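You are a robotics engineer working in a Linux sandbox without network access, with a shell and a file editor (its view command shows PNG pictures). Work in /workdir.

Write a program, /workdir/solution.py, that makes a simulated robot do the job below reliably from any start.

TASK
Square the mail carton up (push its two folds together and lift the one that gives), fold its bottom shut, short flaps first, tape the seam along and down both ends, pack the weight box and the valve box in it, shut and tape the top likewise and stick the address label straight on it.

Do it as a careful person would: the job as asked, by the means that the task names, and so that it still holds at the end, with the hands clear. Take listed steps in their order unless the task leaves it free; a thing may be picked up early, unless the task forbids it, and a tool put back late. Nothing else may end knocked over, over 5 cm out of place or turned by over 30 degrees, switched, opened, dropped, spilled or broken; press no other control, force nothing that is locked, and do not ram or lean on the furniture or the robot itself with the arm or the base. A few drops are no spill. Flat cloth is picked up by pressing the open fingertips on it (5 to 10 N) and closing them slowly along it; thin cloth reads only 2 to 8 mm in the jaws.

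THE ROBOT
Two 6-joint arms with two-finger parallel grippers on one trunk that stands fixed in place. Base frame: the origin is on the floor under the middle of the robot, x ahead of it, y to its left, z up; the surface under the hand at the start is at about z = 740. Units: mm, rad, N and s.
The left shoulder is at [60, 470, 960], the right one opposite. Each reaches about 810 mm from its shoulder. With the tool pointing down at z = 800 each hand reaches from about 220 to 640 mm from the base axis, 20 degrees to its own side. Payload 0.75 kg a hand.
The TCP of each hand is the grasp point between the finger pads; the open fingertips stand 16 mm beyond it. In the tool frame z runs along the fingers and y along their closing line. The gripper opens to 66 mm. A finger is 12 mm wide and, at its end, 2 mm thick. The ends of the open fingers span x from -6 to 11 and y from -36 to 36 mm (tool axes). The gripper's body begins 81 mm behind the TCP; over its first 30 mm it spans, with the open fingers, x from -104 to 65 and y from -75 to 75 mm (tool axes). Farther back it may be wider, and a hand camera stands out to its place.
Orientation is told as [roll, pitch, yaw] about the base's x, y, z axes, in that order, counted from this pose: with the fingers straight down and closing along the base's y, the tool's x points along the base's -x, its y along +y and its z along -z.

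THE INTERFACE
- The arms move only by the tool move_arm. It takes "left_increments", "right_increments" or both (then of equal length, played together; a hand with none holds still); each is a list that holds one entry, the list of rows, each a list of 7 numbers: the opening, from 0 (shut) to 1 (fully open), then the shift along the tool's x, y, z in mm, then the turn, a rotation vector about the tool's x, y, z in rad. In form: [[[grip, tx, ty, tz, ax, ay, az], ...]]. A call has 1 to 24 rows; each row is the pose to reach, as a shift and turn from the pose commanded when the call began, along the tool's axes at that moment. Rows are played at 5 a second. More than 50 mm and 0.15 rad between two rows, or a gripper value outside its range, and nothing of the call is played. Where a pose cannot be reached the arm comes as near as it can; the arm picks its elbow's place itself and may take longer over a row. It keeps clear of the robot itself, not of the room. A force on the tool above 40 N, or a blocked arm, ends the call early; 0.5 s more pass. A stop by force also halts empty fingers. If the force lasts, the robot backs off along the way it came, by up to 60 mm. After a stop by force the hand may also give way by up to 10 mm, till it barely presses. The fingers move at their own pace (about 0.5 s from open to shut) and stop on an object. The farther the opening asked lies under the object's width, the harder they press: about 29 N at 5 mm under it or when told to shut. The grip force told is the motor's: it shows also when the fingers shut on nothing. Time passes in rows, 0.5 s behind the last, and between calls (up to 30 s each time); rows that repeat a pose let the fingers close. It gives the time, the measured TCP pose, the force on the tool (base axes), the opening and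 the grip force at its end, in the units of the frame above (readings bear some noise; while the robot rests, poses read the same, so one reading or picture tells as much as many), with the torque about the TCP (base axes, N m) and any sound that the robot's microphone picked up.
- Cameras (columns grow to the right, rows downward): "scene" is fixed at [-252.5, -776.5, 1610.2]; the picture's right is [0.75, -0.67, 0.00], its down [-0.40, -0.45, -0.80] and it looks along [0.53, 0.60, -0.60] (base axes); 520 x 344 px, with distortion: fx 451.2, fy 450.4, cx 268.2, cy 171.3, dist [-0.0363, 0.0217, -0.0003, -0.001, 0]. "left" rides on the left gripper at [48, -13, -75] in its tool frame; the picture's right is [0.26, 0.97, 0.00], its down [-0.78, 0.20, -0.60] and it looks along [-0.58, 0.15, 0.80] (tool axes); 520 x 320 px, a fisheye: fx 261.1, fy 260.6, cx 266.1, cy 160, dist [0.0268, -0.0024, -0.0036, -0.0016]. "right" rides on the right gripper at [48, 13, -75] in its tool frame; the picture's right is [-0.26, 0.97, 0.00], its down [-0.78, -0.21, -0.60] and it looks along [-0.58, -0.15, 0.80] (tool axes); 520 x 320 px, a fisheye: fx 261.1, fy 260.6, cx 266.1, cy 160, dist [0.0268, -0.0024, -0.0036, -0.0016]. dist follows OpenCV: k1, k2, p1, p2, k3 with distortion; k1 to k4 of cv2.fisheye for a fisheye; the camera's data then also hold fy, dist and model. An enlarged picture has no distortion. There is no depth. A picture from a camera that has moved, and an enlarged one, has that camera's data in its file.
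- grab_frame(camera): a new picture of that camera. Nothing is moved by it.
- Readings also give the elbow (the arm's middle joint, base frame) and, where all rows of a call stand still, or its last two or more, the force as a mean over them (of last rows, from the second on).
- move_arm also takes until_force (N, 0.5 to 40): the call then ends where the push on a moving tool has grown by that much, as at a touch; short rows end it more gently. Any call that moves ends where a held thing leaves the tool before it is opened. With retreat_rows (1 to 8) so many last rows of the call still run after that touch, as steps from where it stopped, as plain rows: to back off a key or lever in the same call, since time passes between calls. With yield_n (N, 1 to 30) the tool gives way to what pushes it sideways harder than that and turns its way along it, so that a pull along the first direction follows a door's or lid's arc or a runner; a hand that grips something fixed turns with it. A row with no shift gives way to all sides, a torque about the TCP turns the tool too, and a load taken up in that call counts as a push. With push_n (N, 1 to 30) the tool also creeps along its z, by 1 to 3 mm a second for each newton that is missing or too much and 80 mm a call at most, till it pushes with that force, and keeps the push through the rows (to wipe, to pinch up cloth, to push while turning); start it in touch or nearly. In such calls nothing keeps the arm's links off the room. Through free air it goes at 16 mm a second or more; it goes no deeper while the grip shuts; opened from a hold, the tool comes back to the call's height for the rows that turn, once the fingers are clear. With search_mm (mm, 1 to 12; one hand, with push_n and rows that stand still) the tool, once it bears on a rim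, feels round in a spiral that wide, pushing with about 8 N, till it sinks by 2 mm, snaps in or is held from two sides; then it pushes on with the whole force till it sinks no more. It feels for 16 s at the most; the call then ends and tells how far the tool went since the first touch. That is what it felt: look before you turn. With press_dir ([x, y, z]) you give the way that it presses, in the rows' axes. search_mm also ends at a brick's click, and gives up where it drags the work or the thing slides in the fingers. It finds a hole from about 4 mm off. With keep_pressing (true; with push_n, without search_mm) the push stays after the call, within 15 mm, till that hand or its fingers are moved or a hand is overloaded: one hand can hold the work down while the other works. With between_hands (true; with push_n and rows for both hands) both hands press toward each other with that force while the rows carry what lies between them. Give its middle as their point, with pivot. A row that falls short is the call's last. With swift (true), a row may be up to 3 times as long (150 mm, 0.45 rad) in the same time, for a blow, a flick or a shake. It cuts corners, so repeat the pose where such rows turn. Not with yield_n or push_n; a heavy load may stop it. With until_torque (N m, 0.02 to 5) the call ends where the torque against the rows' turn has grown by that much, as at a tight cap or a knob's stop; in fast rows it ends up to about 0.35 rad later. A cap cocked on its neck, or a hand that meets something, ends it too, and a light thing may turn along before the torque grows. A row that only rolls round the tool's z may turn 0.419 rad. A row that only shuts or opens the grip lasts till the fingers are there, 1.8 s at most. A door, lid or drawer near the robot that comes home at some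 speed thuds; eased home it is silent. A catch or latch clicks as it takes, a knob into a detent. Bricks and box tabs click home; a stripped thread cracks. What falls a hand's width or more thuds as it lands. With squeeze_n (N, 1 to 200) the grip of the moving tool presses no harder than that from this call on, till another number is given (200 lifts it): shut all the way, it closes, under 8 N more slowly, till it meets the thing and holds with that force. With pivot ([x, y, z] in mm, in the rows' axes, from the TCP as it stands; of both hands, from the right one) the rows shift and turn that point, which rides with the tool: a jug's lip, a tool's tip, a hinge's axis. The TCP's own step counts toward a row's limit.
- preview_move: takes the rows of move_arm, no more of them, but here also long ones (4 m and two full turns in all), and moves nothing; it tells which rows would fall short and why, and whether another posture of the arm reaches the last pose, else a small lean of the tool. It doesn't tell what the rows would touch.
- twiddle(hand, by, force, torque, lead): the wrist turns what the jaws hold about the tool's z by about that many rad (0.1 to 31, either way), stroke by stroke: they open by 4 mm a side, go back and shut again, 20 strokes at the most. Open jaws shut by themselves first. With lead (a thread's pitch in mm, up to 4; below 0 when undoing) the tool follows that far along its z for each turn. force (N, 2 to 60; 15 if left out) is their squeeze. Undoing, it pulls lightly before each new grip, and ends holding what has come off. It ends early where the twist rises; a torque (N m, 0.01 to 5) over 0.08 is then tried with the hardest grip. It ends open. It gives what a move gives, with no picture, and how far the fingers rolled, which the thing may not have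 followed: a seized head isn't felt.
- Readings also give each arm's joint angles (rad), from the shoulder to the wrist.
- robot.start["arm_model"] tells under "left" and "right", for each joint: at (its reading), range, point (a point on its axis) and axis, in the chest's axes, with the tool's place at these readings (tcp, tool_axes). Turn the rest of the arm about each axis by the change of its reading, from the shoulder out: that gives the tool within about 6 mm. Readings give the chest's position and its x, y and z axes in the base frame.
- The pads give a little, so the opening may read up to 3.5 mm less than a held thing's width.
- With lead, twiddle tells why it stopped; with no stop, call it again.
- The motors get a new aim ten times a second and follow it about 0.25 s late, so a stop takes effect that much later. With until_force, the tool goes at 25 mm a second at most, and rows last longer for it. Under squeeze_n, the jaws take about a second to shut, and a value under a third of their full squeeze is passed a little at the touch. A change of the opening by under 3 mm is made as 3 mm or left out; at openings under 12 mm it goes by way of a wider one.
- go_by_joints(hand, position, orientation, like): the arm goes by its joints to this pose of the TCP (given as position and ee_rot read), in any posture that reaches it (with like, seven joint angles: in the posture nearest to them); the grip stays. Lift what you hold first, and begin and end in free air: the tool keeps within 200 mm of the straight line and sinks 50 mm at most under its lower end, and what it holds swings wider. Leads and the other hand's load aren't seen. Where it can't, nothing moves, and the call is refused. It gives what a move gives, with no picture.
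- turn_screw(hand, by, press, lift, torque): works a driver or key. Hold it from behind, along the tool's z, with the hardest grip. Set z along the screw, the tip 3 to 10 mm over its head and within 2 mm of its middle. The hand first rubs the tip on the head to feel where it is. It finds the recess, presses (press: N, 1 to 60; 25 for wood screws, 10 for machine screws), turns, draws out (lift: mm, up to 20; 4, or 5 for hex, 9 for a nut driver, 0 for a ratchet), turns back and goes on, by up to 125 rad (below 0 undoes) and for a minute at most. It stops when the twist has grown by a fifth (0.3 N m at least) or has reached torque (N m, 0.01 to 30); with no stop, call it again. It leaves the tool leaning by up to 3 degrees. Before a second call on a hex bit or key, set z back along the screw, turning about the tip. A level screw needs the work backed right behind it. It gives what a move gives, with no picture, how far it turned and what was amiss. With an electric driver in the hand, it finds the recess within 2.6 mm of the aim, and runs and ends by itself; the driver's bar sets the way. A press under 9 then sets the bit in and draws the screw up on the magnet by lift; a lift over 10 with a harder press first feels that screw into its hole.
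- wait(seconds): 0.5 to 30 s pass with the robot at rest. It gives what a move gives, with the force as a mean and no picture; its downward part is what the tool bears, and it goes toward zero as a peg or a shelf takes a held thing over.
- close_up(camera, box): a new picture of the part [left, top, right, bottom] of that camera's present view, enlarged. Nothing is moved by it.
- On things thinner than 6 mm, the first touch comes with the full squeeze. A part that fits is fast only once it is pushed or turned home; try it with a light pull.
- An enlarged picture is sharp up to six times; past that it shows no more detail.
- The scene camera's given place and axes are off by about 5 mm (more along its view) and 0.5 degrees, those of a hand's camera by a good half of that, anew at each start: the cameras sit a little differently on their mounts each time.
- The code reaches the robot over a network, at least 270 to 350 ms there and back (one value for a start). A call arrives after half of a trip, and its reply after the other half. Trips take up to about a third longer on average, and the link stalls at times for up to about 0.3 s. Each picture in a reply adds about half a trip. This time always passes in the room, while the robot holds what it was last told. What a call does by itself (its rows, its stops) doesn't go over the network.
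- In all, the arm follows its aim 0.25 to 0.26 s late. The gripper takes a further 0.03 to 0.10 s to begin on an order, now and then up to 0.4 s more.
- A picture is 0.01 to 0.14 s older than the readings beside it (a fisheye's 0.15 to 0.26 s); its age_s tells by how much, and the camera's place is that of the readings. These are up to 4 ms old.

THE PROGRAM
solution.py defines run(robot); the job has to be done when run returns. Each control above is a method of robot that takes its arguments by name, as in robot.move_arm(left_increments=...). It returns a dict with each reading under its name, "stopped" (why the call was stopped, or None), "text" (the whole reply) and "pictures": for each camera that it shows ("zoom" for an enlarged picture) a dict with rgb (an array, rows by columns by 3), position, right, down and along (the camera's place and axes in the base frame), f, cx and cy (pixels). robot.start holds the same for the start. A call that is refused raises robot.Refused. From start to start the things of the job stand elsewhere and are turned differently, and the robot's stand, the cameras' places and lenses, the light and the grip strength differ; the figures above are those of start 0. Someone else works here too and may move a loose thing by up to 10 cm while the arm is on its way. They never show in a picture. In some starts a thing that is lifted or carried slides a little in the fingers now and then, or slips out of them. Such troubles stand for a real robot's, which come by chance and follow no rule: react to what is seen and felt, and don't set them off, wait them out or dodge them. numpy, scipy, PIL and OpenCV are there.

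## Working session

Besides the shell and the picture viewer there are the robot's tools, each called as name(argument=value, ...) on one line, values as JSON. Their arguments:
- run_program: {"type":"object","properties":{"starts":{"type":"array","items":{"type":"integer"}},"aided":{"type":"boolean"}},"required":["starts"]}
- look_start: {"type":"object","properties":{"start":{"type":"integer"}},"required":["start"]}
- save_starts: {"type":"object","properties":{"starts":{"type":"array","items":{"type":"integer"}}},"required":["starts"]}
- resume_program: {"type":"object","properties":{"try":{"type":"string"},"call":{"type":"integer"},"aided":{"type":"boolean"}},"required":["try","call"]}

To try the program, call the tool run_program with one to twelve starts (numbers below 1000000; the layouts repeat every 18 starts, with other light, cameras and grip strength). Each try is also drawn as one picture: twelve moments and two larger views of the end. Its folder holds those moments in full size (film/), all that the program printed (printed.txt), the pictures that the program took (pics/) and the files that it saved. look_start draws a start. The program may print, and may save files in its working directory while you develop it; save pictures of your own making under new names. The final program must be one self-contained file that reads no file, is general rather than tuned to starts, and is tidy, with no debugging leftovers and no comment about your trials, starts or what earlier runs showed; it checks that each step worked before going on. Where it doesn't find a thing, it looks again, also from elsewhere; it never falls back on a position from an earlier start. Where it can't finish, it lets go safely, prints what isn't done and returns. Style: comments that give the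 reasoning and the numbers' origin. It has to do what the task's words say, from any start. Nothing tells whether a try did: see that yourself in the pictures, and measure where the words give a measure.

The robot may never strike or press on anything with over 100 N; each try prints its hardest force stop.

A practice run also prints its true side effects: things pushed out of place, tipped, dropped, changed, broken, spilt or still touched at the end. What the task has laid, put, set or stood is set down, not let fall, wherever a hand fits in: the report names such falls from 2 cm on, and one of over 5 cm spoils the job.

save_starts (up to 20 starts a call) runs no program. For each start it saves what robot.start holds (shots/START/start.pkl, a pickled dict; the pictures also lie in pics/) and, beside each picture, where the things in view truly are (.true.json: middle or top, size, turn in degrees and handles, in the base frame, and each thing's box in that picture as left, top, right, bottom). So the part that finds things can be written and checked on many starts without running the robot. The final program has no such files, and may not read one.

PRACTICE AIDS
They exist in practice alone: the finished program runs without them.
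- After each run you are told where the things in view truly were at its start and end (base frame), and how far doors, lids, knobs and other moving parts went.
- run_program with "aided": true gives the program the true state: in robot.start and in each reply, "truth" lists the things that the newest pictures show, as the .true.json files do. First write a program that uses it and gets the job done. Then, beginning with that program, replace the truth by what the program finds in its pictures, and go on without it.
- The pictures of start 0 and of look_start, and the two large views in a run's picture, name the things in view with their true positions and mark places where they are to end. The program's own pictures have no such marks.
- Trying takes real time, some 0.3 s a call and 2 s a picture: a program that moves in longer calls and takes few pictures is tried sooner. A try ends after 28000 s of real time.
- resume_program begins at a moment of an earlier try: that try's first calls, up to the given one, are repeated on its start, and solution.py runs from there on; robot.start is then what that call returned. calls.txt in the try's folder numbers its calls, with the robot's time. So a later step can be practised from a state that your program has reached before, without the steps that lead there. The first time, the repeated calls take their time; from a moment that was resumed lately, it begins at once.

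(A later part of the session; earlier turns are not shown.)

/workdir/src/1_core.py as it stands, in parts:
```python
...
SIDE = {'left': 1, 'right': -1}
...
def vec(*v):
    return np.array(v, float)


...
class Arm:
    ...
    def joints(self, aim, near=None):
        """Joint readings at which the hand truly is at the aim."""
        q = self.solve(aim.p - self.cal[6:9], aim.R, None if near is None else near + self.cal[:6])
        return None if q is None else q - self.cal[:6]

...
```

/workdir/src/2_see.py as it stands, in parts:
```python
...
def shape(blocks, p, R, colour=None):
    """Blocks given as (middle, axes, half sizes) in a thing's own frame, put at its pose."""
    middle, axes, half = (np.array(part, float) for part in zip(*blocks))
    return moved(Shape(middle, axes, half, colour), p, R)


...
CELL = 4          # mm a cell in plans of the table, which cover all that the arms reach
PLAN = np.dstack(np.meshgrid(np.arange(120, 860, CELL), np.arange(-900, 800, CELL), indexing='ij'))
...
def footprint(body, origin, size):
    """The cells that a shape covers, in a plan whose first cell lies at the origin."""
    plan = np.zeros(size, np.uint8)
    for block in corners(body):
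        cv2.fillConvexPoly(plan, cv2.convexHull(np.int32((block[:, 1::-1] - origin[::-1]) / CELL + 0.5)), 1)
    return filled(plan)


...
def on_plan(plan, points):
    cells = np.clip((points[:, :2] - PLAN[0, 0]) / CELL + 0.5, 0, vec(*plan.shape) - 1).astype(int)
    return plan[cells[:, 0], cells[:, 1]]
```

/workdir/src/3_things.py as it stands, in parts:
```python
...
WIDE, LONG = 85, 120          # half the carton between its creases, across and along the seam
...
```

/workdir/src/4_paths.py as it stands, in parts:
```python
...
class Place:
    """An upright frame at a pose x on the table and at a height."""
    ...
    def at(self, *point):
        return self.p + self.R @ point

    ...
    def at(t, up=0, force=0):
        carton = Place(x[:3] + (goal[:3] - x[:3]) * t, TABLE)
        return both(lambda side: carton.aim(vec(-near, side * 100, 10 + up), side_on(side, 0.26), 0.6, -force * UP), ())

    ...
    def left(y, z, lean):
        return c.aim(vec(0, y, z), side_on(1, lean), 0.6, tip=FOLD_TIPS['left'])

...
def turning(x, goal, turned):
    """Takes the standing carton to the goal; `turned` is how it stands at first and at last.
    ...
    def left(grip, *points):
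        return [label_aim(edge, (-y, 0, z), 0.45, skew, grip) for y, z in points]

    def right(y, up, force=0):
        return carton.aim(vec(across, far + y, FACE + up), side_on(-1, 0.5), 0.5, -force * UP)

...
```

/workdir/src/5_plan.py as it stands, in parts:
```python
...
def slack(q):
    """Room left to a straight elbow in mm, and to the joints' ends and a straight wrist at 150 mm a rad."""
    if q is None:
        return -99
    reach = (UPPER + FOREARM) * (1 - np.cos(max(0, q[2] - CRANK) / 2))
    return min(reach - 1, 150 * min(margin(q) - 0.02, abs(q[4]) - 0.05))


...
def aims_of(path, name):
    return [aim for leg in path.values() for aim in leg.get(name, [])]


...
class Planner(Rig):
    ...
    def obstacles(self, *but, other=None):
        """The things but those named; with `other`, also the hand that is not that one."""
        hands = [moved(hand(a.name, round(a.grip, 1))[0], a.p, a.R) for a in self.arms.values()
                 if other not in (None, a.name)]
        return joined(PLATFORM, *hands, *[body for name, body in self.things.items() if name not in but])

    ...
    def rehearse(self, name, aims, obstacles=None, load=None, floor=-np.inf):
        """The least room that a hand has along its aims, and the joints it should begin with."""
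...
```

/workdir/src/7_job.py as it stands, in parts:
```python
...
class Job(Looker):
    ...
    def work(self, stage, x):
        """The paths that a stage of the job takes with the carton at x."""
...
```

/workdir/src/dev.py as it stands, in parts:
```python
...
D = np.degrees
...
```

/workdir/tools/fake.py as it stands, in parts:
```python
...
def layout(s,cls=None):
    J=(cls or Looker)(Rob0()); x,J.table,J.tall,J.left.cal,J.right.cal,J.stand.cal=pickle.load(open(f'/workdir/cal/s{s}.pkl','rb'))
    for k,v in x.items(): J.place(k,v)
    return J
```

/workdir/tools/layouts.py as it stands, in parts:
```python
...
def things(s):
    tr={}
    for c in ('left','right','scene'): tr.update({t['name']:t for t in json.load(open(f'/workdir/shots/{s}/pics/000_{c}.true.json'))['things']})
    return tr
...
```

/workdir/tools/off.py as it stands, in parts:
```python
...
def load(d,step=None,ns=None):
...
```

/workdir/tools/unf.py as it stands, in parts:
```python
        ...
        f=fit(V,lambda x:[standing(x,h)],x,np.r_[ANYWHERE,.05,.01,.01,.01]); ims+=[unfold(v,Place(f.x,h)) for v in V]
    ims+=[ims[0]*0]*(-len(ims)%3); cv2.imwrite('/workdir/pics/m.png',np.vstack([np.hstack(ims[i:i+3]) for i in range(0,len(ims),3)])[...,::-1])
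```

```bash
cd /workdir && cat src/dev.py src/hook.py src/exp.py; for f in mk.py par.sh sum.sh lg.sh dry2.py ed.py; do echo "--- $f"; cat tools/$f; done
```

```text
# ======================================================================= development harness
import pickle, base64, traceback, json, zlib, sys, time
np.set_printoptions(precision=1, suppress=True, linewidth=200)
D = np.degrees
def log(*a):
    with open('log.txt', 'a') as f: print(*a, file=f)
def kpose(new):
    P=[];Q=[]
    for k,t in new.items():
        w=k.split()
        if k=='mail carton': P.append(vec(0,0,-86.75)); Q.append(t['centre'])
        elif w[:2]==['mail','carton'] and w[2]!='inside':
            p={'left':vec(0,121.75,0),'right':vec(0,-121.75,0),'front':vec(0,0,-86.75),'back':vec(0,0,86.75)}[w[2]]
            if w[3]=='wall': P.append(p); Q.append(t['centre'])
            else: P.append(p+vec((47 if p[1] else 51)*(1 if w[3]=='top' else -1),0,0)); Q.append(t['pivot'])
    if 'mail carton' not in new or len(P)<3: return None
    P,Q=np.array(P),np.array(Q); R=Rotation.align_vectors(Q-Q.mean(0),P-P.mean(0))[0].as_matrix()
    return Q.mean(0)-R@P.mean(0),R
class Spy:
    def __init__(s, robot):
        s.robot=robot; s.start=robot.start; s.Refused=robot.Refused; s.job=None; s.n=0; s.truth={}; s.new={}; s.pics=[]; s.pending=None; s.clock=robot.start.get('clock',0); s.see(robot.start); s.lastct=''; s.t0=time.process_time()
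    def see(s,r):
        if 'truth' in r: s.new={t['name']:t for t in r['truth']}; s.truth.update(s.new)
    def ct(s):
        n=s.new; o=[]
        if 'mail carton' in n:
            t=n['mail carton']; k=kpose(n); w=[x['now'] for m,x in n.items() if m.endswith('wall') and 'now' in x]
            if k and w and abs(w[0]-90)<15: o.append('K%s y%.0f t%s'%(k[0].round().astype(int),t['yaw']+90,t['tilt']))
            else: o.append(f"C{[int(x) for x in t['centre']]} y{t['yaw']+90:.0f} t{t['tilt']}")
        for k in sorted(n):
            if 'now' in n[k] and 'back wall' not in k and 'right wall' not in k: o.append(''.join(w[0] for w in k.split()[2:])[:2]+f"{n[k]['now']:.0f}")
        return ' '.join(o)
    def flush(s):
        if not s.pending: return
        name,where,r,hands=s.pending; s.pending=None; o=f"{s.n:3d} {s.clock:5.0f} {where}"
        for h in hands:
            a=s.job.arms[h]; o+=f" {h[0]}{a.p.round().astype(int)} e{(a.p-a.aim.p).round().astype(int)} F{np.round(r[h+'_wrist_force']).astype(int)} g{a.gap}"
        o+=''.join(' '+l for l in r.get('text','').split('\n') if 'heard' in l)
        if r.get('stopped'): o+=' STOPPED '+r['stopped'][:90]
        c=s.ct()
        if c!=s.lastct and c[:1] in ('K','C'): o+=' | '+c; s.lastct=c
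        log(' '.join(o.split()).replace('[ ','['))
    def __getattr__(s,name):
        def call(**k):
            s.flush(); fr=[f for f in traceback.extract_stack() if f.filename==run.__code__.co_filename and JOBLINE<f.lineno<DEVLINE]
            r=getattr(s.robot,name)(**k); s.n+=1; s.see(r); s.clock=r.get('clock',s.clock)
            if name in ('grab_frame','close_up'):
                c=k['camera']; a=s.job.arms.get(c); pic=r['pictures']['zoom' if name=='close_up' else c]
                s.pics.append(dict(n=s.n,step=s.step,cam=c,pic={**pic,'rgb':cv2.imencode('.png',np.uint8(pic['rgb']))[1].tobytes()},reply={x:y for x,y in (r if 'left_position' in r else s.last).items() if x not in('pictures','text','truth')},truth=s.new,cal={h:m.cal.copy() for h,m in {**s.job.arms,'scene':s.job.stand}.items()}))
            if 'left_position' in r: s.last=r
            s.pending=(name,(name[:4]+':'+k.get('camera','')+' ' if name!='move_arm' else '')+'/'.join(f'{f.name}:{f.lineno-JOBLINE}' for f in fr[-2:]),r,[h for h in SIDE if h+'_increments' in k])
            return r
        return call
def state(job):
    d={k:v for k,v in job.__dict__.items() if k not in ('robot','arms','left','right','stand','first') and not callable(v)}
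    d['things']={k:tuple(v) for k,v in job.things.items()}
    return d,{h:dict(a.__dict__) for h,a in job.arms.items()},job.stand.cal
def run(robot):
    spy=Spy(robot); spy.step='init'; spy.last=robot.start; job=Job(spy); spy.job=job; skip=None; marks={}
    if RESUME:
        skip,(d,arms,cal),spy.n=pickle.loads(zlib.decompress(base64.b64decode(RESUME))); job.__dict__.update(d); job.stand.cal=cal; job.things={k:Shape(*v) for k,v in job.things.items()}
        for h,a in job.arms.items(): a.__dict__.update(arms[h])
        job.take(robot.start)
    spy.marks=marks
    if 'HOOK' in globals(): HOOK(job,spy)
    try:
        if skip is not None and skip>=50: spy.step='resumed'; skip-=49; AFTER(job,spy,skip-1)
        for i,(name,step) in enumerate(job.steps()):
            if skip is not None and i<skip: continue
            spy.flush(); spy.step=name; spy.i=i
            try: marks[i]=pickle.dumps((i,state(job),spy.n))
            except Exception as e: log('NOMARK',e)
            if UPTO is not None and i>=UPTO: break
            log('=====',i,name,'cpu %.0f'%(time.process_time()-spy.t0))
            job.attempt(step) if hasattr(job,'attempt') else step()
        spy.flush(); log('===== END')
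    except Exception:
        spy.flush(); log('===== FAILED',''.join(traceback.format_exc().splitlines(True)[-5:]))
    pickle.dump(marks,open('marks.pkl','wb')); pickle.dump(spy.pics,open('views.pkl','wb')); json.dump(spy.truth,open('truth.json','w'))

def tdiff(spy,job,name,x):
    t=spy.new.get({'carton':'mail carton','label':'address label','tape gun':'red tape gun'}.get(name,name))
    if not t: return 'unseen'
    if name=='carton' and job.height:
        k=kpose(spy.new)
        if not k: return 'nok'
        y=k[1][:,1]; return 'err %s'%np.r_[x[:2]-k[0][:2],D(shortest(x[2]-np.arctan2(-y[0],y[1])))]
    return 'err %s'%np.r_[x[:2]-t['centre'][:2],D(shortest(x[2]-np.radians(t['yaw']+90*(name in('carton','label')))))]
def HOOK(job,spy):
    global find,fit
    find0,fit0=find,fit; last=[None]
    def find(*a): last[0]=find0(*a); return last[0]
    def fit(*a,**k): last[0]=fit0(*a,**k); return last[0]
    def wrap(n,after):
        f=getattr(job,n)
        def g(*a,**k):
            r=None
            try: r=f(*a,**k); return r
            finally:
                spy.flush()
                try: after(r,*a,**k)
                except Exception as e: log('HOOKERR',n,repr(e))
        setattr(job,n,g)
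    def looked(r,name,*h,**k):
        f=last[0]
        if f: log(' '.join(f"@ look {name} {np.r_[f.x[:2],D(f.x[2:])].round().astype(int)} {tdiff(spy,job,name,f.x)} n{f.points} w{f.wrong:.2f} s{max(f.sigma[:2]):.1f} | {spy.ct() if name=='carton' else ''}".split()).replace('[ ','['))
    wrap('look',looked)
    def held(r):
        t=spy.new.get('red tape gun'); a=job.right; f=last[0]
        o='' if not t else 'true c %s h %s'%(a.R.T@(t['centre']-a.p),a.R.T@(t['handles'][0]-a.p))
        og,ax=gun_in_hand(f.x); log('@ held',np.r_[D(f.x[0]),f.x[1:]],'n',f.points,'w%.2f'%f.wrong,'sig',np.r_[D(f.sigma[0]),f.sigma[1:]],'est c',og,'h',og+ax@vec(-88,-17.6,0),o)
    wrap('gun_held',held)
    wrap('calibrate',lambda r,v:log('@ cal',*[tdiff(spy,job,n,x) for n,x in job.x.items()]))
    wrap('carry',lambda r,name,plan,goal,room:log('@ carry',name,plan.keywords,room))
    rec=job.recover
    def recover():
        spy.flush(); e=sys.exc_info(); log('@ TROUBLE',e[1],[f'{f.name}:{f.lineno-JOBLINE}' for f in traceback.extract_tb(e[2]) if f.lineno<DEVLINE][1:]); rec()
    job.recover=recover
    tape=job.tape
    def taped():
        spy.flush(); spy.marks[50+getattr(spy,'i',0)]=pickle.dumps((50+getattr(spy,'i',0),state(job),spy.n)); r=tape(); spy.flush(); log('@ taped',r); return r
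    job.tape=taped
    if 'EXP' in globals(): EXP(job,spy)
def AFTER(job,spy,i):
    job.tape(); job.lay_gun(job.x['tape gun']); job.look('carton',*SIDE)
def EXP(job,spy):
    move=job.move
    def fine(paths,**o):
        c=Place(job.x.get('carton',ZERO),job.height or 0)
        if job.right.tip is not TIP and list(paths)==['right']:
            n=len(job.heard); move(paths,**o); a=job.right; r=spy.pending[2]; spy.pending=None
            ro=c.local(a.point(a.tip)); am=c.local(a.aim.p+a.aim.R@a.tip)
            log('~',spy.n,'aim',am[1:].round().astype(int),'ro',ro.round().astype(int),'F',(c.R.T@r['right_wrist_force']).round().astype(int)[1:],a.gap,*job.heard[n:])
        elif 'shut' in spy.step and len(paths)==2 and not isinstance(paths['left'],Aim) and len(paths['left'])==9:
            for l,r in zip(paths['left'],paths['right']):
                move({'left':l,'right':r},**o); spy.pending=None
                log('^',*[(c.local(a.point(vec(0,33*k,16)))).round().astype(int) for a in (job.left,job.right) for k in (1,-1) if abs(c.local(a.point(vec(0,33*k,16)))[0])<abs(c.local(a.p)[0])],spy.ct())
        else: move(paths,**o)
    job.move=fine
--- mk.py
#!/usr/bin/env python3
"""mk.py final | mk.py [upto=N] [from=TRY:STEP] [hook] : builds solution.py"""
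import sys,glob,pickle,base64,zlib,os
src=[open(f).read() for f in sorted(glob.glob('/workdir/src/[1-7]_*.py'))]; main=''.join(src)
a=dict(x.split('=') if '=' in x else (x,1) for x in sys.argv[1:])
if 'final' not in a:
    res=None
    if 'from' in a:
        t,s=a['from'].split(':'); d=glob.glob(f'/workdir/runs/{t}*')[0]; raw=pickle.load(open(d+'/marks.pkl','rb'))[int(s)]; res=base64.b64encode(zlib.compress(raw)).decode()
        print(d.split('/')[-1],'call',pickle.loads(raw)[2])
    main+=open('/workdir/src/dev.py').read()+f"JOBLINE={''.join(src[:6]).count(chr(10))}; DEVLINE={main.count(chr(10))+1}; UPTO={a.get('upto')}; RESUME={res!r}\n"
    main+=open('/workdir/src/hook.py').read() if os.path.exists('/workdir/src/hook.py') else ''
    if 'exp' in a: main+=open('/workdir/src/exp.py').read()
open('/workdir/solution.py','w').write(main)
--- par.sh
#!/bin/bash
# par.sh script args -- layouts
cd /workdir/tools; export OMP_NUM_THREADS=1 OPENBLAS_NUM_THREADS=1; A=(); while [ "$1" != "--" ]; do A+=("$1"); shift; done; shift
L=("$@"); [ $# = 0 ] && L=($(seq 0 17)); rm -f /tmp/par_*; printf '%s\n' "${L[@]}" | xargs -P2 -I{} sh -c "timeout 500 python3 ${A[*]} {} > /tmp/par_{} 2>&1"; for l in "${L[@]}"; do cat /tmp/par_$l; done
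--- sum.sh
#!/bin/bash
# sum.sh RUN [regex] : the marked lines of each start's log
for d in $(ls -d /workdir/runs/$1_*/ | sort -V); do echo "## $(basename $d)"; grep -E "${2:-TROUBLE|FAILED|Error|STOPPED|END}" $d/log.txt | cut -c1-${3:-200}; done
--- lg.sh
#!/bin/bash
# lg.sh RUN START FROMSTEP [TOSTEP] [cols]: log lines of steps, without picture calls and plain travel
f=$(ls -d /workdir/runs/$1_start$2)/log.txt
awk -v a=$3 -v b=${4:-$3} '/^===== [0-9]/{on=($2>=a && $2<=b)} on' $f | grep -vE '^[0-9]+ [0-9]+ (grab|clos)' | sed -E 's/ g66\.[0-9]//g; s/attempt:[0-9]+\///; s/\/follow:[0-9]+//' | cut -c1-${5:-190}
--- dry2.py
"""dry2.py layouts... : kinematic dry run with perfect vision"""
from fake import *
import traceback
class KRob:
    Refused=KeyError
    def __init__(s): s.start=Rob0().start
class Dry(Job):
    n=0; rows=0
    def play(s,tracks,**o):
        s.n+=1+len(next(iter(tracks.values())))//24; s.rows+=len(next(iter(tracks.values())))
        for k,pts in enumerate(zip(*tracks.values())):
            for h,(q,g,f) in zip(tracks,pts):
                a=s.arms[h]; a.q=a.now=q; a.grip=g; a.push=f
            if k%2 and k<len(tracks[h])-1: continue
            H={h:moved(hand(h,round(a.grip,1))[0],a.p,a.R) for h,a in s.arms.items()}
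            for h in tracks:
                a=s.arms[h]; o='left' if h=='right' else 'right'; P=hand(h,round(a.grip,1))[1]
                if h in s.loads and s.where[0] in 'ta': P=np.vstack([P,s.loads[h]])
                P=a.p+P@a.R.T; pts_=s.arms[o].chain(s.arms[o].q)[3]; F=np.linspace(pts_[2],pts_[3],8)
                d={'hand':distance(P,H[o]),'fore':np.linalg.norm(P[:,None]-F,axis=2).min()-35,'plat':distance(P,PLATFORM),'slack':slack(a.q),'easel':s.clearance(P,PLATFORM) }
                if d['easel']==d['plat']: del d['easel']
                if s.where=='travel': del d['slack']
                for n_,b in s.things.items():
                    if s.where=='travel' or n_!='carton' and not (n_ in BOXES and n_==s.cur) and not (n_=='tape gun' and 'gun' in s.where) and not (n_=='label' and 'label' in s.where): d[n_+('T' if s.where=='travel' else '')]=distance(P,b)
                for n_,v in d.items():
                    key=h[0]+':'+n_
                    if v<s.worst.get(key,(6,))[0]: s.worst[key]=(v,s.where)
    def move(s,*a,**k):
        s.where=[f.name for f in traceback.extract_stack() if f.filename=='src' and f.name not in('follow','fold')][-1]; return Job.move(s,*a,**k)
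    def swing(s,*a): s.where='travel'; return Job.swing(s,*a)
    def wait(s,t): s.rows+=5*t
    def view(s,c): s.rows+=5
    def close_up(s,*a): s.rows+=5
    def holds(s,*a): pass
    def holds_gun(s): pass
    def gun_held(s): return GUN_HELD
    def take_box(s,name,*a): s.cur=name; return Job.take_box(s,name,*a)
    def look(s,name,*hands,stay=()):
        x=s.x[name]; points=corners(s.model(name)(x)).reshape(-1,3); point,radius=(points.min(0)+points.max(0))/2,np.ptp(points,axis=0).max()/2
        for h in hands: s.outlook(h,point,200+radius)
        s.rows+=5*(len(hands+stay)+1); return x
    def handle(s,plan,goal,h): s.note.append('%s>%d,%d,%d'%({UPRIGHT:'U',BOTTOM_UP:'B'}[h],*goal[:2],D(goal[2])+.5)); return Job.handle(s,plan,goal,h)
    def lay_gun(s,x): s.note.append('gun%s'%(x-s.home)[:2].astype(int)); return Job.lay_gun(s,x)
    def carry(s,name,plan,goal,room): k=plan.keywords; (room<11 or k['grasp'][0] or k['grasp'][3] or s.height) and s.note.append(name[0]+'%s g%s b%d u%d r%d'%((goal*(1,1,57.3)).astype(int),','.join('%.2g'%v for v in k['grasp']),k['back'],k['up'],room)); Job.carry(s,name,plan,goal,room)
_check=check
def check(ok,what):
    if not any(w in what for w in ('did not give','should be','did not take')): _check(ok,what)
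import off; off.check=check
_sq=squaring
def squaring(x,sh,le,h=12,fl=(0,0)): off.OPT=(sh,le); return _sq(x,sh,le,h)
off.squaring=squaring
upto=int(sys.argv[1])
for L in map(int,sys.argv[2:]):
    J=layout(L,Dry); J.robot=KRob(); J.cur=None; t0=time.time()
    for h,a in J.arms.items(): a.q=a.now=REST[h]
    o=[]
    for i,(name,step) in list(enumerate(J.steps()))[1:upto]:
        J.worst={}; J.note=[]; t1=time.time()
        try: step(); err=''
        except Trouble as e: err=' TROUBLE %s @%s'%(e,[f.name for f in traceback.extract_tb(e.__traceback__)][1:-2])
        if i==3 and off.OPT[1]>.3: J.note.append(str(off.OPT))
        if i==2 and J.x['carton'][0]%25==0: J.note.append('drag%s'%(J.x['carton'][:3]*(1,1,57.3)).astype(int))
        w=' '.join(f'{k}={v:.0f}@{p}' for k,(v,p) in J.worst.items())
        if w or J.note or err: o.append(f" |{i}: {' '.join(J.note)} {w}{err}"+(' (%ds)'%(time.time()-t1) if time.time()-t1>25 else ''))
        if err: break
    print('L',L,'cpu %.0f'%(time.time()-t0),'robot %.0f s'%(J.rows/5+J.n*.9),''.join(o).replace('[ ','[').replace('  ',' '),flush=True)
--- ed.py
def sub(p,*pairs):
    p='/workdir/src/'+p; s=open(p).read()
    for a,b in zip(pairs[::2],pairs[1::2]):
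        assert s.count(a)==1,(p,a,s.count(a)); s=s.replace(a,b)
    open(p,'w').write(s)
def between(p,a,b,new):
    p='/workdir/src/'+p; s=open(p).read(); assert s.count(a)==1,(a,s.count(a)); i=s.index(a); j=s.index(b,i+1) if b else len(s)
    open(p,'w').write(s[:i]+new+s[j:])
```

```bash
cd /workdir && cat src/2_see.py; cat tools/fake.py
```

```text
# ---------------------------------------------------------------------------- the vision

class Stand:
    """The scene camera's mount; `cal` holds its turn and shift."""
    SPREAD = np.r_[[0.009] * 3, [6] * 3]

    def __init__(self):
        self.cal = np.zeros(6)

    def place(self, view):
        return view.origin + self.cal[3:], turn(self.cal[:3]) @ view.axes


class View:
    """A picture, sorted into the colours of the things, and the camera that took it."""

    def __init__(self, picture, mount):
        self.mount = mount
        self.origin = np.array(picture['position'])
        self.axes = np.column_stack([picture[k] for k in ('right', 'down', 'along')])
        if isinstance(mount, Arm):
            p, R = mount.told
            self.q, self.origin, self.axes = mount.now, R.T @ (self.origin - p), R.T @ self.axes
        self.focal = vec(picture['f'], picture.get('fy', picture['f']))
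        self.middle = vec(picture['cx'], picture['cy'])
        self.fisheye = picture.get('model') == 'fisheye'
        k = np.r_[picture.get('dist', []), np.zeros(5)]
        self.dist = k[:4] if self.fisheye else k[:2]       # the other terms are under 0.3 px
        # Log colour ratios hardly change with the light. The cast is taken out by the teal table,
        # whose ratios are green/red 0.32 and blue/green -0.025.
        r, g, b = np.log(cv2.GaussianBlur(np.float32(picture['rgb']), (0, 0), 0.7) + 2).transpose(2, 0, 1)
        gr, bg = g - r, b - g
        teal = (gr > 0.19) & (np.abs(bg) < 0.17) & (g > 4.2)
        if teal.sum() > 1500:
            gr = gr - np.clip(np.median(gr[teal]) - 0.32, -0.04, 0.08)
            bg = bg - np.median(bg[teal]) - 0.025
        level = np.median(g[teal]) if teal.any() else 5.0
        self.hue = np.dstack([gr, bg, 0.1 * g])
        lit = g > 3.3
        white = (np.abs(gr) < 0.13) & (np.abs(bg + 0.01) < 0.1) & (g > min(level + 0.08, 5.48))
        self.mask = {'table': lit & (gr > 0.19) & (np.abs(bg + 0.025) < 0.15),
                     'card': lit & (gr < 0.08) & (gr > -0.55) & (bg < -0.17) & (bg > -0.5),
                     'yellow': lit & (gr < 0.15) & (gr > -0.35) & (bg <= -0.5),
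                     'blue': lit & (gr > 0.2) & (bg > 0.24),
                     'red': lit & (gr < -0.5) & (bg > -0.3),
                     'white': filled(cv2.morphologyEx(np.uint8(white), cv2.MORPH_CLOSE, np.ones((3, 3))))}
        self.dark = (np.abs(gr) < 0.19) & (np.abs(bg) < 0.17) & (g < level - 0.3) | ~lit
        self.outlines = {}

    def place(self):
        return self.mount.place(self)

    def stretch(self, r):
        return 1 + sum(k * r ** (2 * i + 2) for i, k in enumerate(self.dist))

    def pixels(self, points):
        """Where points of the base frame show, and whether they are inside the picture."""
        origin, axes = self.place()
        d = (points - origin) @ axes
        off = np.hypot(d[:, 0], d[:, 1]) + 1e-9
        angle = np.minimum(np.arctan2(off, d[:, 2]), 1.3)
        r = angle if self.fisheye else np.tan(np.minimum(angle, 0.9))
        uv = self.middle + self.focal * d[:, :2] * (r * self.stretch(r) / off)[:, None]
        size = vec(*self.hue.shape[1::-1])
        return uv, (angle < 1.15) & ((uv > 1) & (uv < size - 2)).all(1)

    def rays(self, uv):
        """Unit rays of pixels, in the camera's axes."""
        xy = (uv - self.middle) / self.focal
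        r = seen = np.linalg.norm(xy, axis=1) + 1e-9
        for _ in range(6):
            r = seen / self.stretch(r)
        angle = r if self.fisheye else np.arctan(r)
        return np.column_stack([xy * (np.sin(angle) / seen)[:, None], np.cos(angle)])

    def shows(self, mask, points):
        uv, inside = self.pixels(points)
        u, v = np.where(inside[:, None], uv + 0.5, 0).astype(int).T
        return inside & mask[v, u]

    def outline(self, colour):
        """Rays along a colour's border and their outward directions.

        Only borders against what lies behind the thing count, so an arm in front adds no edge.
        """
        if colour not in self.outlines:
            mask = self.mask[colour]
            behind = {'white': ~mask, 'red': ~mask & ~self.dark}.get(colour, self.mask['table'])
            v, u = np.nonzero(mask & (cv2.erode(np.uint8(mask), np.ones((3, 3))) == 0))
            soft = cv2.GaussianBlur(np.float32(mask), (0, 0), 1.5)
            normal = unit(np.column_stack([-g[v, u] for g in np.gradient(soft)[::-1]]) + 1e-9)[::3]
            uv = np.column_stack([u, v])[::3]
            steps = np.arange(-3, 4.6, 0.5)
            line = (uv[:, None] + steps[:, None] * normal[:, None]).transpose(2, 0, 1)[::-1]
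            good = (map_coordinates(np.uint8(mask), line[:, :, :3], order=0).all(1)
                    & map_coordinates(np.uint8(behind), line[:, :, -2:], order=0).all(1))
            uv, normal = uv[good], normal[good]
            hue = np.dstack([map_coordinates(self.hue[..., c], line[:, good], order=1) for c in range(3)])
            hue = hue - hue[:, :1]
            share = np.einsum('nsc,nc->ns', hue, hue[:, -1]) / ((hue[:, -1] ** 2).sum(1)[:, None] + 1e-9)
            # The edge lies where the colour is half way over, to a fraction of a pixel.
            uv = uv + normal * (steps[-1] + 0.25 - 0.5 * np.clip(2 * share - 0.5, 0, 1).sum(1))[:, None]
            along = self.rays(uv + normal[:, ::-1] * (-1, 1)) - self.rays(uv)
            self.outlines[colour] = self.rays(uv), unit(np.cross(along, self.rays(uv)))
        return self.outlines[colour]


def filled(mask):
    outer = cv2.findContours(mask, cv2.RETR_EXTERNAL, cv2.CHAIN_APPROX_SIMPLE)[0]
    return cv2.drawContours(np.zeros_like(mask), outer, -1, 1, -1) > 0


# A shape is a union of blocks: arrays of their middles, axes and half sizes.
Shape = namedtuple('Shape', 'middle axes half colour')
CORNERS = np.array([(x, y, z) for x in (-1, 1) for y in (-1, 1) for z in (-1, 1)], float)
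EDGE_MIDDLES = np.array([np.roll((0, a, b), k) for k in range(3) for a in (-1, 1) for b in (-1, 1)], float)


def shape(blocks, p, R, colour=None):
    """Blocks given as (middle, axes, half sizes) in a thing's own frame, put at its pose."""
    middle, axes, half = (np.array(part, float) for part in zip(*blocks))
    return moved(Shape(middle, axes, half, colour), p, R)


def joined(*bodies):
    return Shape(*(np.concatenate([body[k] for body in bodies]) for k in range(3)), bodies[0].colour)


def moved(body, p, R):
    return body._replace(middle=p + body.middle @ R.T, axes=R @ body.axes)


def corners(body):
    return body.middle[:, None] + np.einsum('nij,nkj->nki', body.axes, CORNERS * body.half[:, None])


def cloud(body):
    """Points on the faces of a shape's blocks, 20 mm apart at most."""
    points = []
    for middle, axes, half in zip(*body[:3]):
        grid = np.stack(np.meshgrid(*[np.linspace(-1, 1, 2 + int(h / 10)) for h in half]), -1).reshape(-1, 3)
        points.append(middle + (grid[np.abs(grid).max(1) == 1] * half) @ axes.T)
    return np.vstack(points)


def distance(points, body):
    """From the nearest of the points to the shape; negative inside it."""
    d = np.abs((points - body.middle[:, None]) @ body.axes) - body.half[:, None]
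    return (np.linalg.norm(np.maximum(d, 0), axis=2) + np.minimum(d.max(2), 0)).min()


def edge_planes(body, eye, block, point, along):
    """Rays from the eye to points on the blocks' edges, and the planes through eye and edge."""
    ray = body.middle[block] + np.einsum('nij,nj->ni', body.axes[block], point * body.half[block]) - eye
    return unit(ray), unit(np.cross(ray, np.einsum('nij,nj->ni', body.axes[block], along)))


def silhouette(body, eye):
    """Points every 6 mm on those edges that bound the shape as seen from the eye."""
    local = np.einsum('nji,nj->ni', body.axes, eye - body.middle)
    facing = (local[:, None] * EDGE_MIDDLES > body.half[:, None]).sum(2)
    block, edge = np.nonzero(facing == 1)
    along = 1 - np.abs(EDGE_MIDDLES[edge])
    count = 1 + ((along * body.half[block]).sum(1) / 3).astype(int)
    t = np.concatenate([(2 * np.arange(n) + 1) / n - 1 for n in count])
    block, edge, along = (np.repeat(a, count, 0) for a in (block, edge, along))
    point = EDGE_MIDDLES[edge] + t[:, None] * along
    ray, normal = edge_planes(body, eye, block, point, along)
    outward = np.sign(np.einsum('ni,ni->n', normal, eye - body.middle[block]))[:, None]
    # A ray 2.5 mm beside a true outline point misses every block.
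    beside = ray + normal * outward * 2.5 / np.linalg.norm(local, axis=1).mean()
    slope = 1 / (np.einsum('bji,nj->nbi', body.axes, beside) + 1e-12)
    near, reach = -local * slope, body.half * np.abs(slope)
    free = ((near - reach).max(2) > (near + reach).min(2)).all(1)
    return block[free], point[free], (along * outward)[free]


Fit = namedtuple('Fit', 'x sigma points wrong')
PIXEL = 260       # errors are counted in pixels of a hand camera


def fit(views, model, prior, spread, start=None, gates=(12, 8, 5, 3, 3)):
    """Fits model(x), a list of shapes, to the outlines of their colours in all views.

    Each outline point is paired with the nearest silhouette point that faces the same way, within
    a gate that narrows. Gives x, its standard errors, the number of points that agree and the
    share of the shapes through which the table shows, which is near 0 if the fit is right.
    """
    x = np.array(prior if start is None else start, float)
    for gate in gates:
        pairs = []
        for (n, body), view in product(enumerate(model(x)), views):
            rays, normals = view.outline(body.colour)
            eye, axes = view.place()
            edges = silhouette(body, eye)
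            if len(rays) and len(edges[0]):
                ray, normal = (a @ axes for a in edge_planes(body, eye, *edges))
                scale = PIXEL if view.fisheye else 2 * PIXEL      # the scene camera is farther off
                far, k = cKDTree(np.hstack([ray * scale, normal * gate])).query(
                    np.hstack([rays * scale, normals * gate]))
                near = (far < gate + 3) & (np.einsum('ni,ni->n', normal[k], normals) > 0.8)
                if near.any():
                    pairs.append((n, view, rays[near] * scale, [e[k[near]] for e in edges]))

        def errors(x):
            bodies, places = model(x), {view: view.place() for view in views}
            return np.concatenate([[]] + [
                np.einsum('ni,ni->n', edge_planes(bodies[n], places[view][0], *edges)[1] @ places[view][1], rays)
                for n, view, rays, edges in pairs])

        error = errors(x)
        slopes = np.column_stack([(errors(x + d) - error) * 1e3 for d in np.diag(spread) / 1e3])
        # The points of one outline share their errors, so an outline counts for 40 of them at most.
        trust = np.concatenate([[]] + [np.full(len(pair[2]), 40 / (40 + len(pair[2]))) for pair in pairs])
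        change = np.zeros(len(x))
        for _ in range(4):
            weight = trust / (1 + ((error + slopes @ change) * 3 / gate) ** 2) * min(1, 6 / gate) ** 2
            normal_matrix = slopes.T @ (slopes * weight[:, None]) + np.eye(len(x))
            change = -np.linalg.solve(normal_matrix, slopes.T @ (weight * error) + (x - prior) / spread)
        x = x + change * spread
    table = own = 0.1
    for body, view in product(model(x), views):
        inner = (body.middle[:, None] + 0.75 * (corners(body) - body.middle[:, None])).reshape(-1, 3)
        table += view.shows(view.mask['table'], inner).sum()
        own += view.shows(view.mask[body.colour], inner).sum()
    return Fit(x, np.sqrt(np.diag(np.linalg.inv(normal_matrix))) * spread,
               int((np.abs(error + slopes @ change) < 1.5).sum()), table / (table + own))


CELL = 4          # mm a cell in plans of the table, which cover all that the arms reach
PLAN = np.dstack(np.meshgrid(np.arange(120, 860, CELL), np.arange(-900, 800, CELL), indexing='ij'))


def votes(views, colour, z):
    """For each cell of the plan, in how many views its point at height z has the colour."""
    points = np.column_stack([PLAN.reshape(-1, 2), np.full(PLAN.size // 2, z)])
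    return sum(np.float32(v.shows(v.mask[colour], points)) for v in views).reshape(PLAN.shape[:2])


def footprint(body, origin, size):
    """The cells that a shape covers, in a plan whose first cell lies at the origin."""
    plan = np.zeros(size, np.uint8)
    for block in corners(body):
        cv2.fillConvexPoly(plan, cv2.convexHull(np.int32((block[:, 1::-1] - origin[::-1]) / CELL + 0.5)), 1)
    return filled(plan)


def search(views, model, yaws, zone):
    """Rough x, y and yaw of a thing: where, in the zone, its footprint best covers its colour."""
    body = model(vec(0, 0, 0))
    points = corners(body).reshape(-1, 3)
    z = (points[:, 2].min() + points[:, 2].max()) / 2
    own, table = votes(views, body.colour, z), votes(views, 'table', z)
    evidence = (own - table) / (own + table + 0.5)
    n = int(np.linalg.norm(points[:, :2], axis=1).max() / CELL) + 6
    best = []
    for yaw in yaws:
        inside = footprint(model(vec(0, 0, yaw)), vec(-n, -n) * CELL, (2 * n + 1,) * 2)
        ring = (cv2.dilate(np.uint8(inside), np.ones((9, 9))) > 0) & ~inside
        score = cv2.filter2D(evidence, -1, np.float32(inside / inside.sum() - 0.4 * ring / ring.sum()),
                             borderType=cv2.BORDER_CONSTANT)
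        score[~zone] = -9
        best.append((score.max(), *PLAN.reshape(-1, 2)[score.argmax()], yaw))
    return vec(*max(best)[1:])


def find(views, model, guesses, spread):
    """The fit that most points agree with, from each guess and from a search round the first."""
    x = guesses[0]
    moved_to = search(views, lambda p: model(np.r_[p, x[3:]]), x[2] + np.arange(-7, 8) * 0.11, around(x, 160))
    fits = [fit(views, lambda x: [model(x)], guess, spread, gates=(24, 16, 10, 6, 4, 3, 3))
            for guess in [*guesses, np.r_[moved_to, x[3:]]]]
    return max(fits, key=lambda f: f.points * (1 - f.wrong) ** 4)


def sure(found):
    return found.points > 40 and found.wrong < 0.12 and found.sigma[:2].max() < 2.5 and found.sigma[2] < 0.025


def around(p, radius):
    return np.linalg.norm(PLAN - p[:2], axis=2) < radius


def depth(mask):
    """For each cell of the plan, how far inside the mask it lies; negative outside it."""
    inside, outside = (cv2.distanceTransform(np.uint8(m), cv2.DIST_L2, 5) for m in (mask, ~mask))
    return (inside - outside) * CELL


def on_plan(plan, points):
    cells = np.clip((points[:, :2] - PLAN[0, 0]) / CELL + 0.5, 0, vec(*plan.shape) - 1).astype(int)
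    return plan[cells[:, 0], cells[:, 1]]


from off import *
class Rob0:
    def __init__(s): s.start=pickle.load(open('/workdir/shots/3/start.pkl','rb'))
def layout(s,cls=None):
    J=(cls or Looker)(Rob0()); x,J.table,J.tall,J.left.cal,J.right.cal,J.stand.cal=pickle.load(open(f'/workdir/cal/s{s}.pkl','rb'))
    for k,v in x.items(): J.place(k,v)
    return J
```

```bash
cd /workdir/tools && cat > /tmp/l5.py <<'EOF'
import sys; sys.path.insert(0,'/workdir/tools')
from fake import *
J=layout(5,Job) if False else None
class K:
    pass
import off
J=layout(5,Job)
for x in (vec(400,-207,np.radians(28)),):
  for goal in (vec(370,-207,np.radians(16)),vec(400,-207,np.radians(28)),vec(400,-207,np.radians(22))):
    path=turning(x,goal,(0,1))
    print(goal,[ (leg,[round(J.rehearse(n,path[leg][n])[0]) for n in SIDE]) for leg in path],[J.rehearse(n,aims_of(path,n))[0] for n in SIDE])
path=turning(x,vec(370,-207,np.radians(16)),(0,1))
for n in SIDE:
    a=J.arms[n]; q=J.rehearse(n,aims_of(path,n))[1]
    for aim in aims_of(path,n):
        q=a.joints(aim,q); print(n,None if q is None else np.round(D(q)),round(slack(q)))
EOF
python3 /tmp/l5.py 2>&1 | head -80
```

```text
[ 370.  -207.     0.3] [('above', [20, 20]), ('near', [20, 20]), ('press', [20, 20]), ('lift', [20, 20]), ('turn', [-5, 20]), ('down', [11, 20]), ('off', [11, 20])] [np.float64(-7.8719837361324245), 20]
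[ 400.  -207.     0.5] [('above', [20, 20]), ('near', [20, 20]), ('press', [20, 20]), ('lift', [20, 20]), ('turn', [20, 20]), ('down', [20, 20]), ('off', [20, 20])] [20, 20]
[ 400.  -207.     0.4] [('above', [20, 20]), ('near', [20, 20]), ('press', [20, 20]), ('lift', [20, 20]), ('turn', [10, 20]), ('down', [11, 20]), ('off', [9, 20])] [np.float64(9.154049996860005), 20]
left [-64.  39. 109.  -5. -59.  13.] 78
left [-64.  48. 104.  -5. -63.  12.] 54
left [-64.  50. 100.  -5. -61.  12.] 50
left [-64.  50. 100.  -5. -61.  12.] 50
left [-64.  46. 102.  -5. -58.  12.] 61
left [-63.  44. 102.  -3. -56.   3.] 66
left [-62.  42. 102.  -1. -55.  -8.] 70
left [-61.  41. 102.   1. -54. -18.] 74
left [-60.  40. 102.   3. -52. -28.] 76
left [-60.  39. 101.   5. -52. -38.] 77
left [-59.  39. 101.   6. -52. -48.] 77
left [-58.  40. 101.   8. -52. -58.] 76
left [-58.  41. 100.   9. -53. -68.] 73
left [-57.  43. 100.  10. -54. -77.] 69
left [-57.  45.  99.  11. -56. -87.] 63
left [-57.  43. 100.  10. -55. -95.] 67
left [ -58.   42.  101.    8.  -54. -103.] 71
left [ -58.   41.  101.    7.  -52. -111.] 74
left [ -59.   40.  102.    5.  -51. -119.] 75
left [ -59.   40.  103.    4.  -50. -127.] 77
left [ -60.   39.  103.    3.  -48. -136.] 77
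left [ -60.   39.  104.    4.  -46. -145.] 76
left [ -60.   40.  104.    5.  -45. -154.] 51
left [ -60.   40.  104.    7.  -43. -165.] 24
left [ -60.   41.  104.   11.  -42. -176.] -5
left [ -60.   45.  103.   10.  -44. -175.] -3
left [ -60.   45.  103.   10.  -44. -175.] -3
left [ -60.   44.  106.   10.  -46. -175.] -2
left [ -59.   32.  112.   13.  -42. -177.] -8
right [  -7.   54.   75.   67.  115. -131.] 26
right [  -6.   60.   74.   66.  112. -136.] 22
right [  -5.   59.   77.   66.  110. -137.] 25
right [  -5.   59.   77.   66.  110. -137.] 25
right [  -5.   56.   78.   67.  111. -135.] 35
right [  -5.   54.   79.   68.  111. -125.] 35
right [  -5.   53.   79.   68.  112. -114.] 35
right [  -5.   51.   79.   69.  112. -104.] 35
right [ -5.  50.  79.  70. 112. -94.] 35
right [ -5.  50.  80.  70. 111. -85.] 35
right [ -6.  49.  80.  71. 111. -76.] 36
right [ -6.  50.  81.  71. 111. -67.] 37
right [ -6.  50.  81.  70. 110. -59.] 39
right [ -6.  51.  82.  70. 109. -52.] 41
right [ -6.  52.  83.  70. 108. -45.] 43
right [ -7.  49.  86.  71. 107. -36.] 48
right [ -7.  47.  89.  71. 105. -27.] 53
right [ -8.  45.  92.  71. 103. -19.] 58
right [ -8.  43.  95.  71. 100. -11.] 64
right [-8. 41. 98. 70. 98. -4.] 70
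right [ -9.  40. 101.  69.  96.   4.] 75
right [ -9.  39. 103.  68.  94.  11.] 77
right [ -9.  39. 105.  66.  91.  19.] 78
right [ -9.  39. 106.  64.  90.  26.] 78
right [ -9.  40. 107.  62.  88.  34.] 76
right [ -9.  44. 106.  62.  87.  31.] 65
right [ -9.  44. 106.  62.  87.  31.] 65
right [-10.  44. 105.  61.  88.  31.] 64
right [-12.  36. 104.  59.  93.  38.] 83
```

```bash
cd /workdir/tools && cat > /tmp/l5.py <<'EOF'
import sys; sys.path.insert(0,'/workdir/tools')
from fake import *
J=layout(5,Job)
print({k:np.r_[v[:2],D(v[2])].round() for k,v in J.x.items()}, D(J.left.cal[:6]), D(J.right.cal[:6]))
J.things.pop('weight box'); J.things.pop('valve box')
ob=J.obstacles('carton','tape gun')
x=vec(400,-207,np.radians(28))
for goal in (vec(370,-207,np.radians(16)),vec(400,-207,np.radians(28)),vec(400,-193,np.radians(28)),vec(400,-180,np.radians(22)),vec(420,-180,np.radians(28))):
    print(goal[:2],round(D(goal[2])),[[ (round(J.rehearse(n,aims_of(p,n))[0]),round(J.rehearse(n,aims_of(p,n),ob)[0])) for n in SIDE] for p in J.work('top short',goal)+[turning(x,goal,(0,1))]], on_plan(J.table,np.array([Place(goal,0).at(0,y,0) for y in (-LONG,LONG)])))
EOF
python3 /tmp/l5.py 2>&1 | head -80
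```

```text
{'carton': array([379., -93.,  15.]), 'weight box': array([399., 224.,  46.]), 'valve box': array([361., 102.,  -6.]), 'label': array([635., 125., -26.]), 'tape gun': array([ 528., -581.,   11.])} [-0.4  0.5  0.   1.8  0.3  6.2] [ 0.3 -0.4  0.1 -0.4  1.6 -3.5]
[ 370. -207.] 16 [[(11, 11), (20, 20)], [(20, 20), (20, 20)], [(18, 18), (20, 20)], [(-8, -8), (20, -16)]] [160.   98.3]
[ 400. -207.] 28 [[(20, 4), (20, 16)], [(15, 15), (20, 20)], [(20, 20), (20, 20)], [(20, 5), (20, -44)]] [160.  104.7]
[ 400. -193.] 28 [[(20, 4), (20, 16)], [(20, 20), (20, 20)], [(20, 20), (20, 20)], [(20, 5), (20, -44)]] [160.  107.1]
[ 400. -180.] 22 [[(6, 6), (20, 20)], [(20, 20), (20, 20)], [(20, 20), (20, 20)], [(6, 6), (20, -36)]] [172. 123.]
[ 420. -180.] 28 [[(20, 20), (20, -8)], [(20, 20), (20, 8)], [(20, 20), (20, 20)], [(20, 12), (19, -56)]] [139.2 129.5]
```

```bash
cd /workdir/tools && cat > /tmp/l5.py <<'EOF'
import sys; sys.path.insert(0,'/workdir/tools')
from fake import *
ims=[]
for L in range(18):
    J=layout(L,Job)
    im=np.zeros(J.table.shape+(3,),np.uint8); im[J.table>0]=(120,160,160); im[J.tall<0]=(200,60,60)
    for n,b in J.things.items(): im[footprint(b,PLAN[0,0],PLAN.shape[:2])]=(230,220,120) if n=='carton' else (60,60,220)
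    c=((np.array([405,-205])-PLAN[0,0])/CELL).astype(int); cv2.circle(im,(c[1],c[0]),3,(0,0,0),-1)
    im=np.ascontiguousarray(im[::-1,::-1]); cv2.putText(im,str(L),(5,20),0,0.7,(255,255,255),2); ims.append(im)
M=np.vstack([np.hstack(ims[i:i+3]) for i in range(0,18,3)])
cv2.imwrite('/workdir/pics/m.png',M[...,::-1])
EOF
python3 /tmp/l5.py 2>&1 | head -80; ls /workdir/shots/5/pics
```

```text
000_left.json
000_left.png
000_left.true.json
000_right.json
000_right.png
000_right.true.json
000_scene.json
000_scene.png
000_scene.true.json
```

View /workdir/pics/m.png

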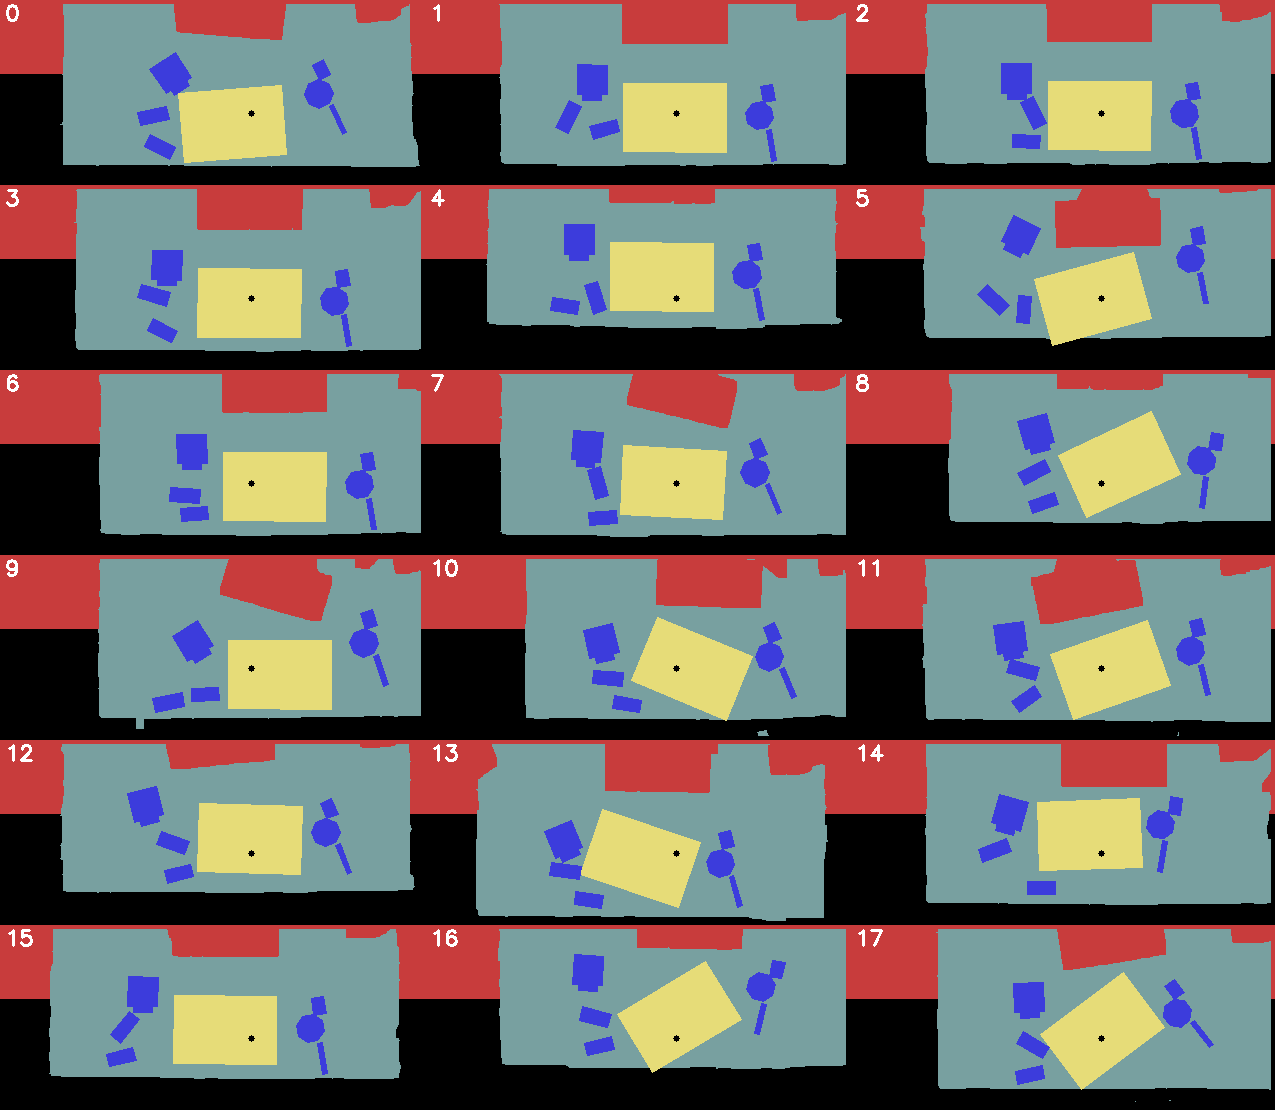

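```bash
cd /workdir && python3 - <<'EOF'
import json
for s in (5,9,11,3):
    t=json.load(open(f'shots/{s}/pics/000_scene.true.json'))
    t=t if isinstance(t,list) else t.get('things',t)
    for x in t:
        if not x['name'].startswith('mail'): print(s,{k:v for k,v in x.items() if k!='box'}) if s==5 or 'leaf' in x['name'] or 'easel' in x['name'] or 'instr' in x['name'] else None
import cv2
a=cv2.imread('shots/5/pics/000_scene.png'); b=cv2.imread('shots/5/pics/000_right.png')
cv2.imwrite('pics/m.png',cv2.resize(a,None,fx=2,fy=2,interpolation=cv2.INTER_CUBIC))
EOF
```

```text
5 {'name': 'weight box', 'centre': [400.0, 222.0, 758.0], 'size': [120.0, 55.0, 36.0], 'yaw': -134.0, 'tilt': 0, 'foot_top_z': [740.0, 776.0]}
5 {'name': 'valve box', 'centre': [362.0, 101.0, 760.0], 'size': [110.0, 52.0, 40.0], 'yaw': 174.0, 'tilt': 0, 'foot_top_z': [740.0, 780.0]}
5 {'name': 'address label', 'centre': [637.0, 123.0, 815.0], 'size': [76.0, 114.0, 0.0], 'yaw': -117.0, 'tilt': 0, 'foot_top_z': [814.0, 816.0]}
5 {'name': 'label feeder', 'centre': [660.0, 111.0, 777.0], 'size': [120.0, 118.0, 75.0], 'yaw': -117.0, 'tilt': 0, 'foot_top_z': [740.0, 815.0]}
9 {'name': 'leaflet', 'centre': [726.0, -311.0, 873.0], 'size': [420.0, 193.0, 265.0], 'yaw': -107.0, 'tilt': 0, 'foot_top_z': [740.0, 1005.0]}
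11 {'name': 'leaflet', 'centre': [710.0, -152.0, 873.0], 'size': [420.0, 193.0, 265.0], 'yaw': -79.0, 'tilt': 0, 'foot_top_z': [740.0, 1005.0]}
```

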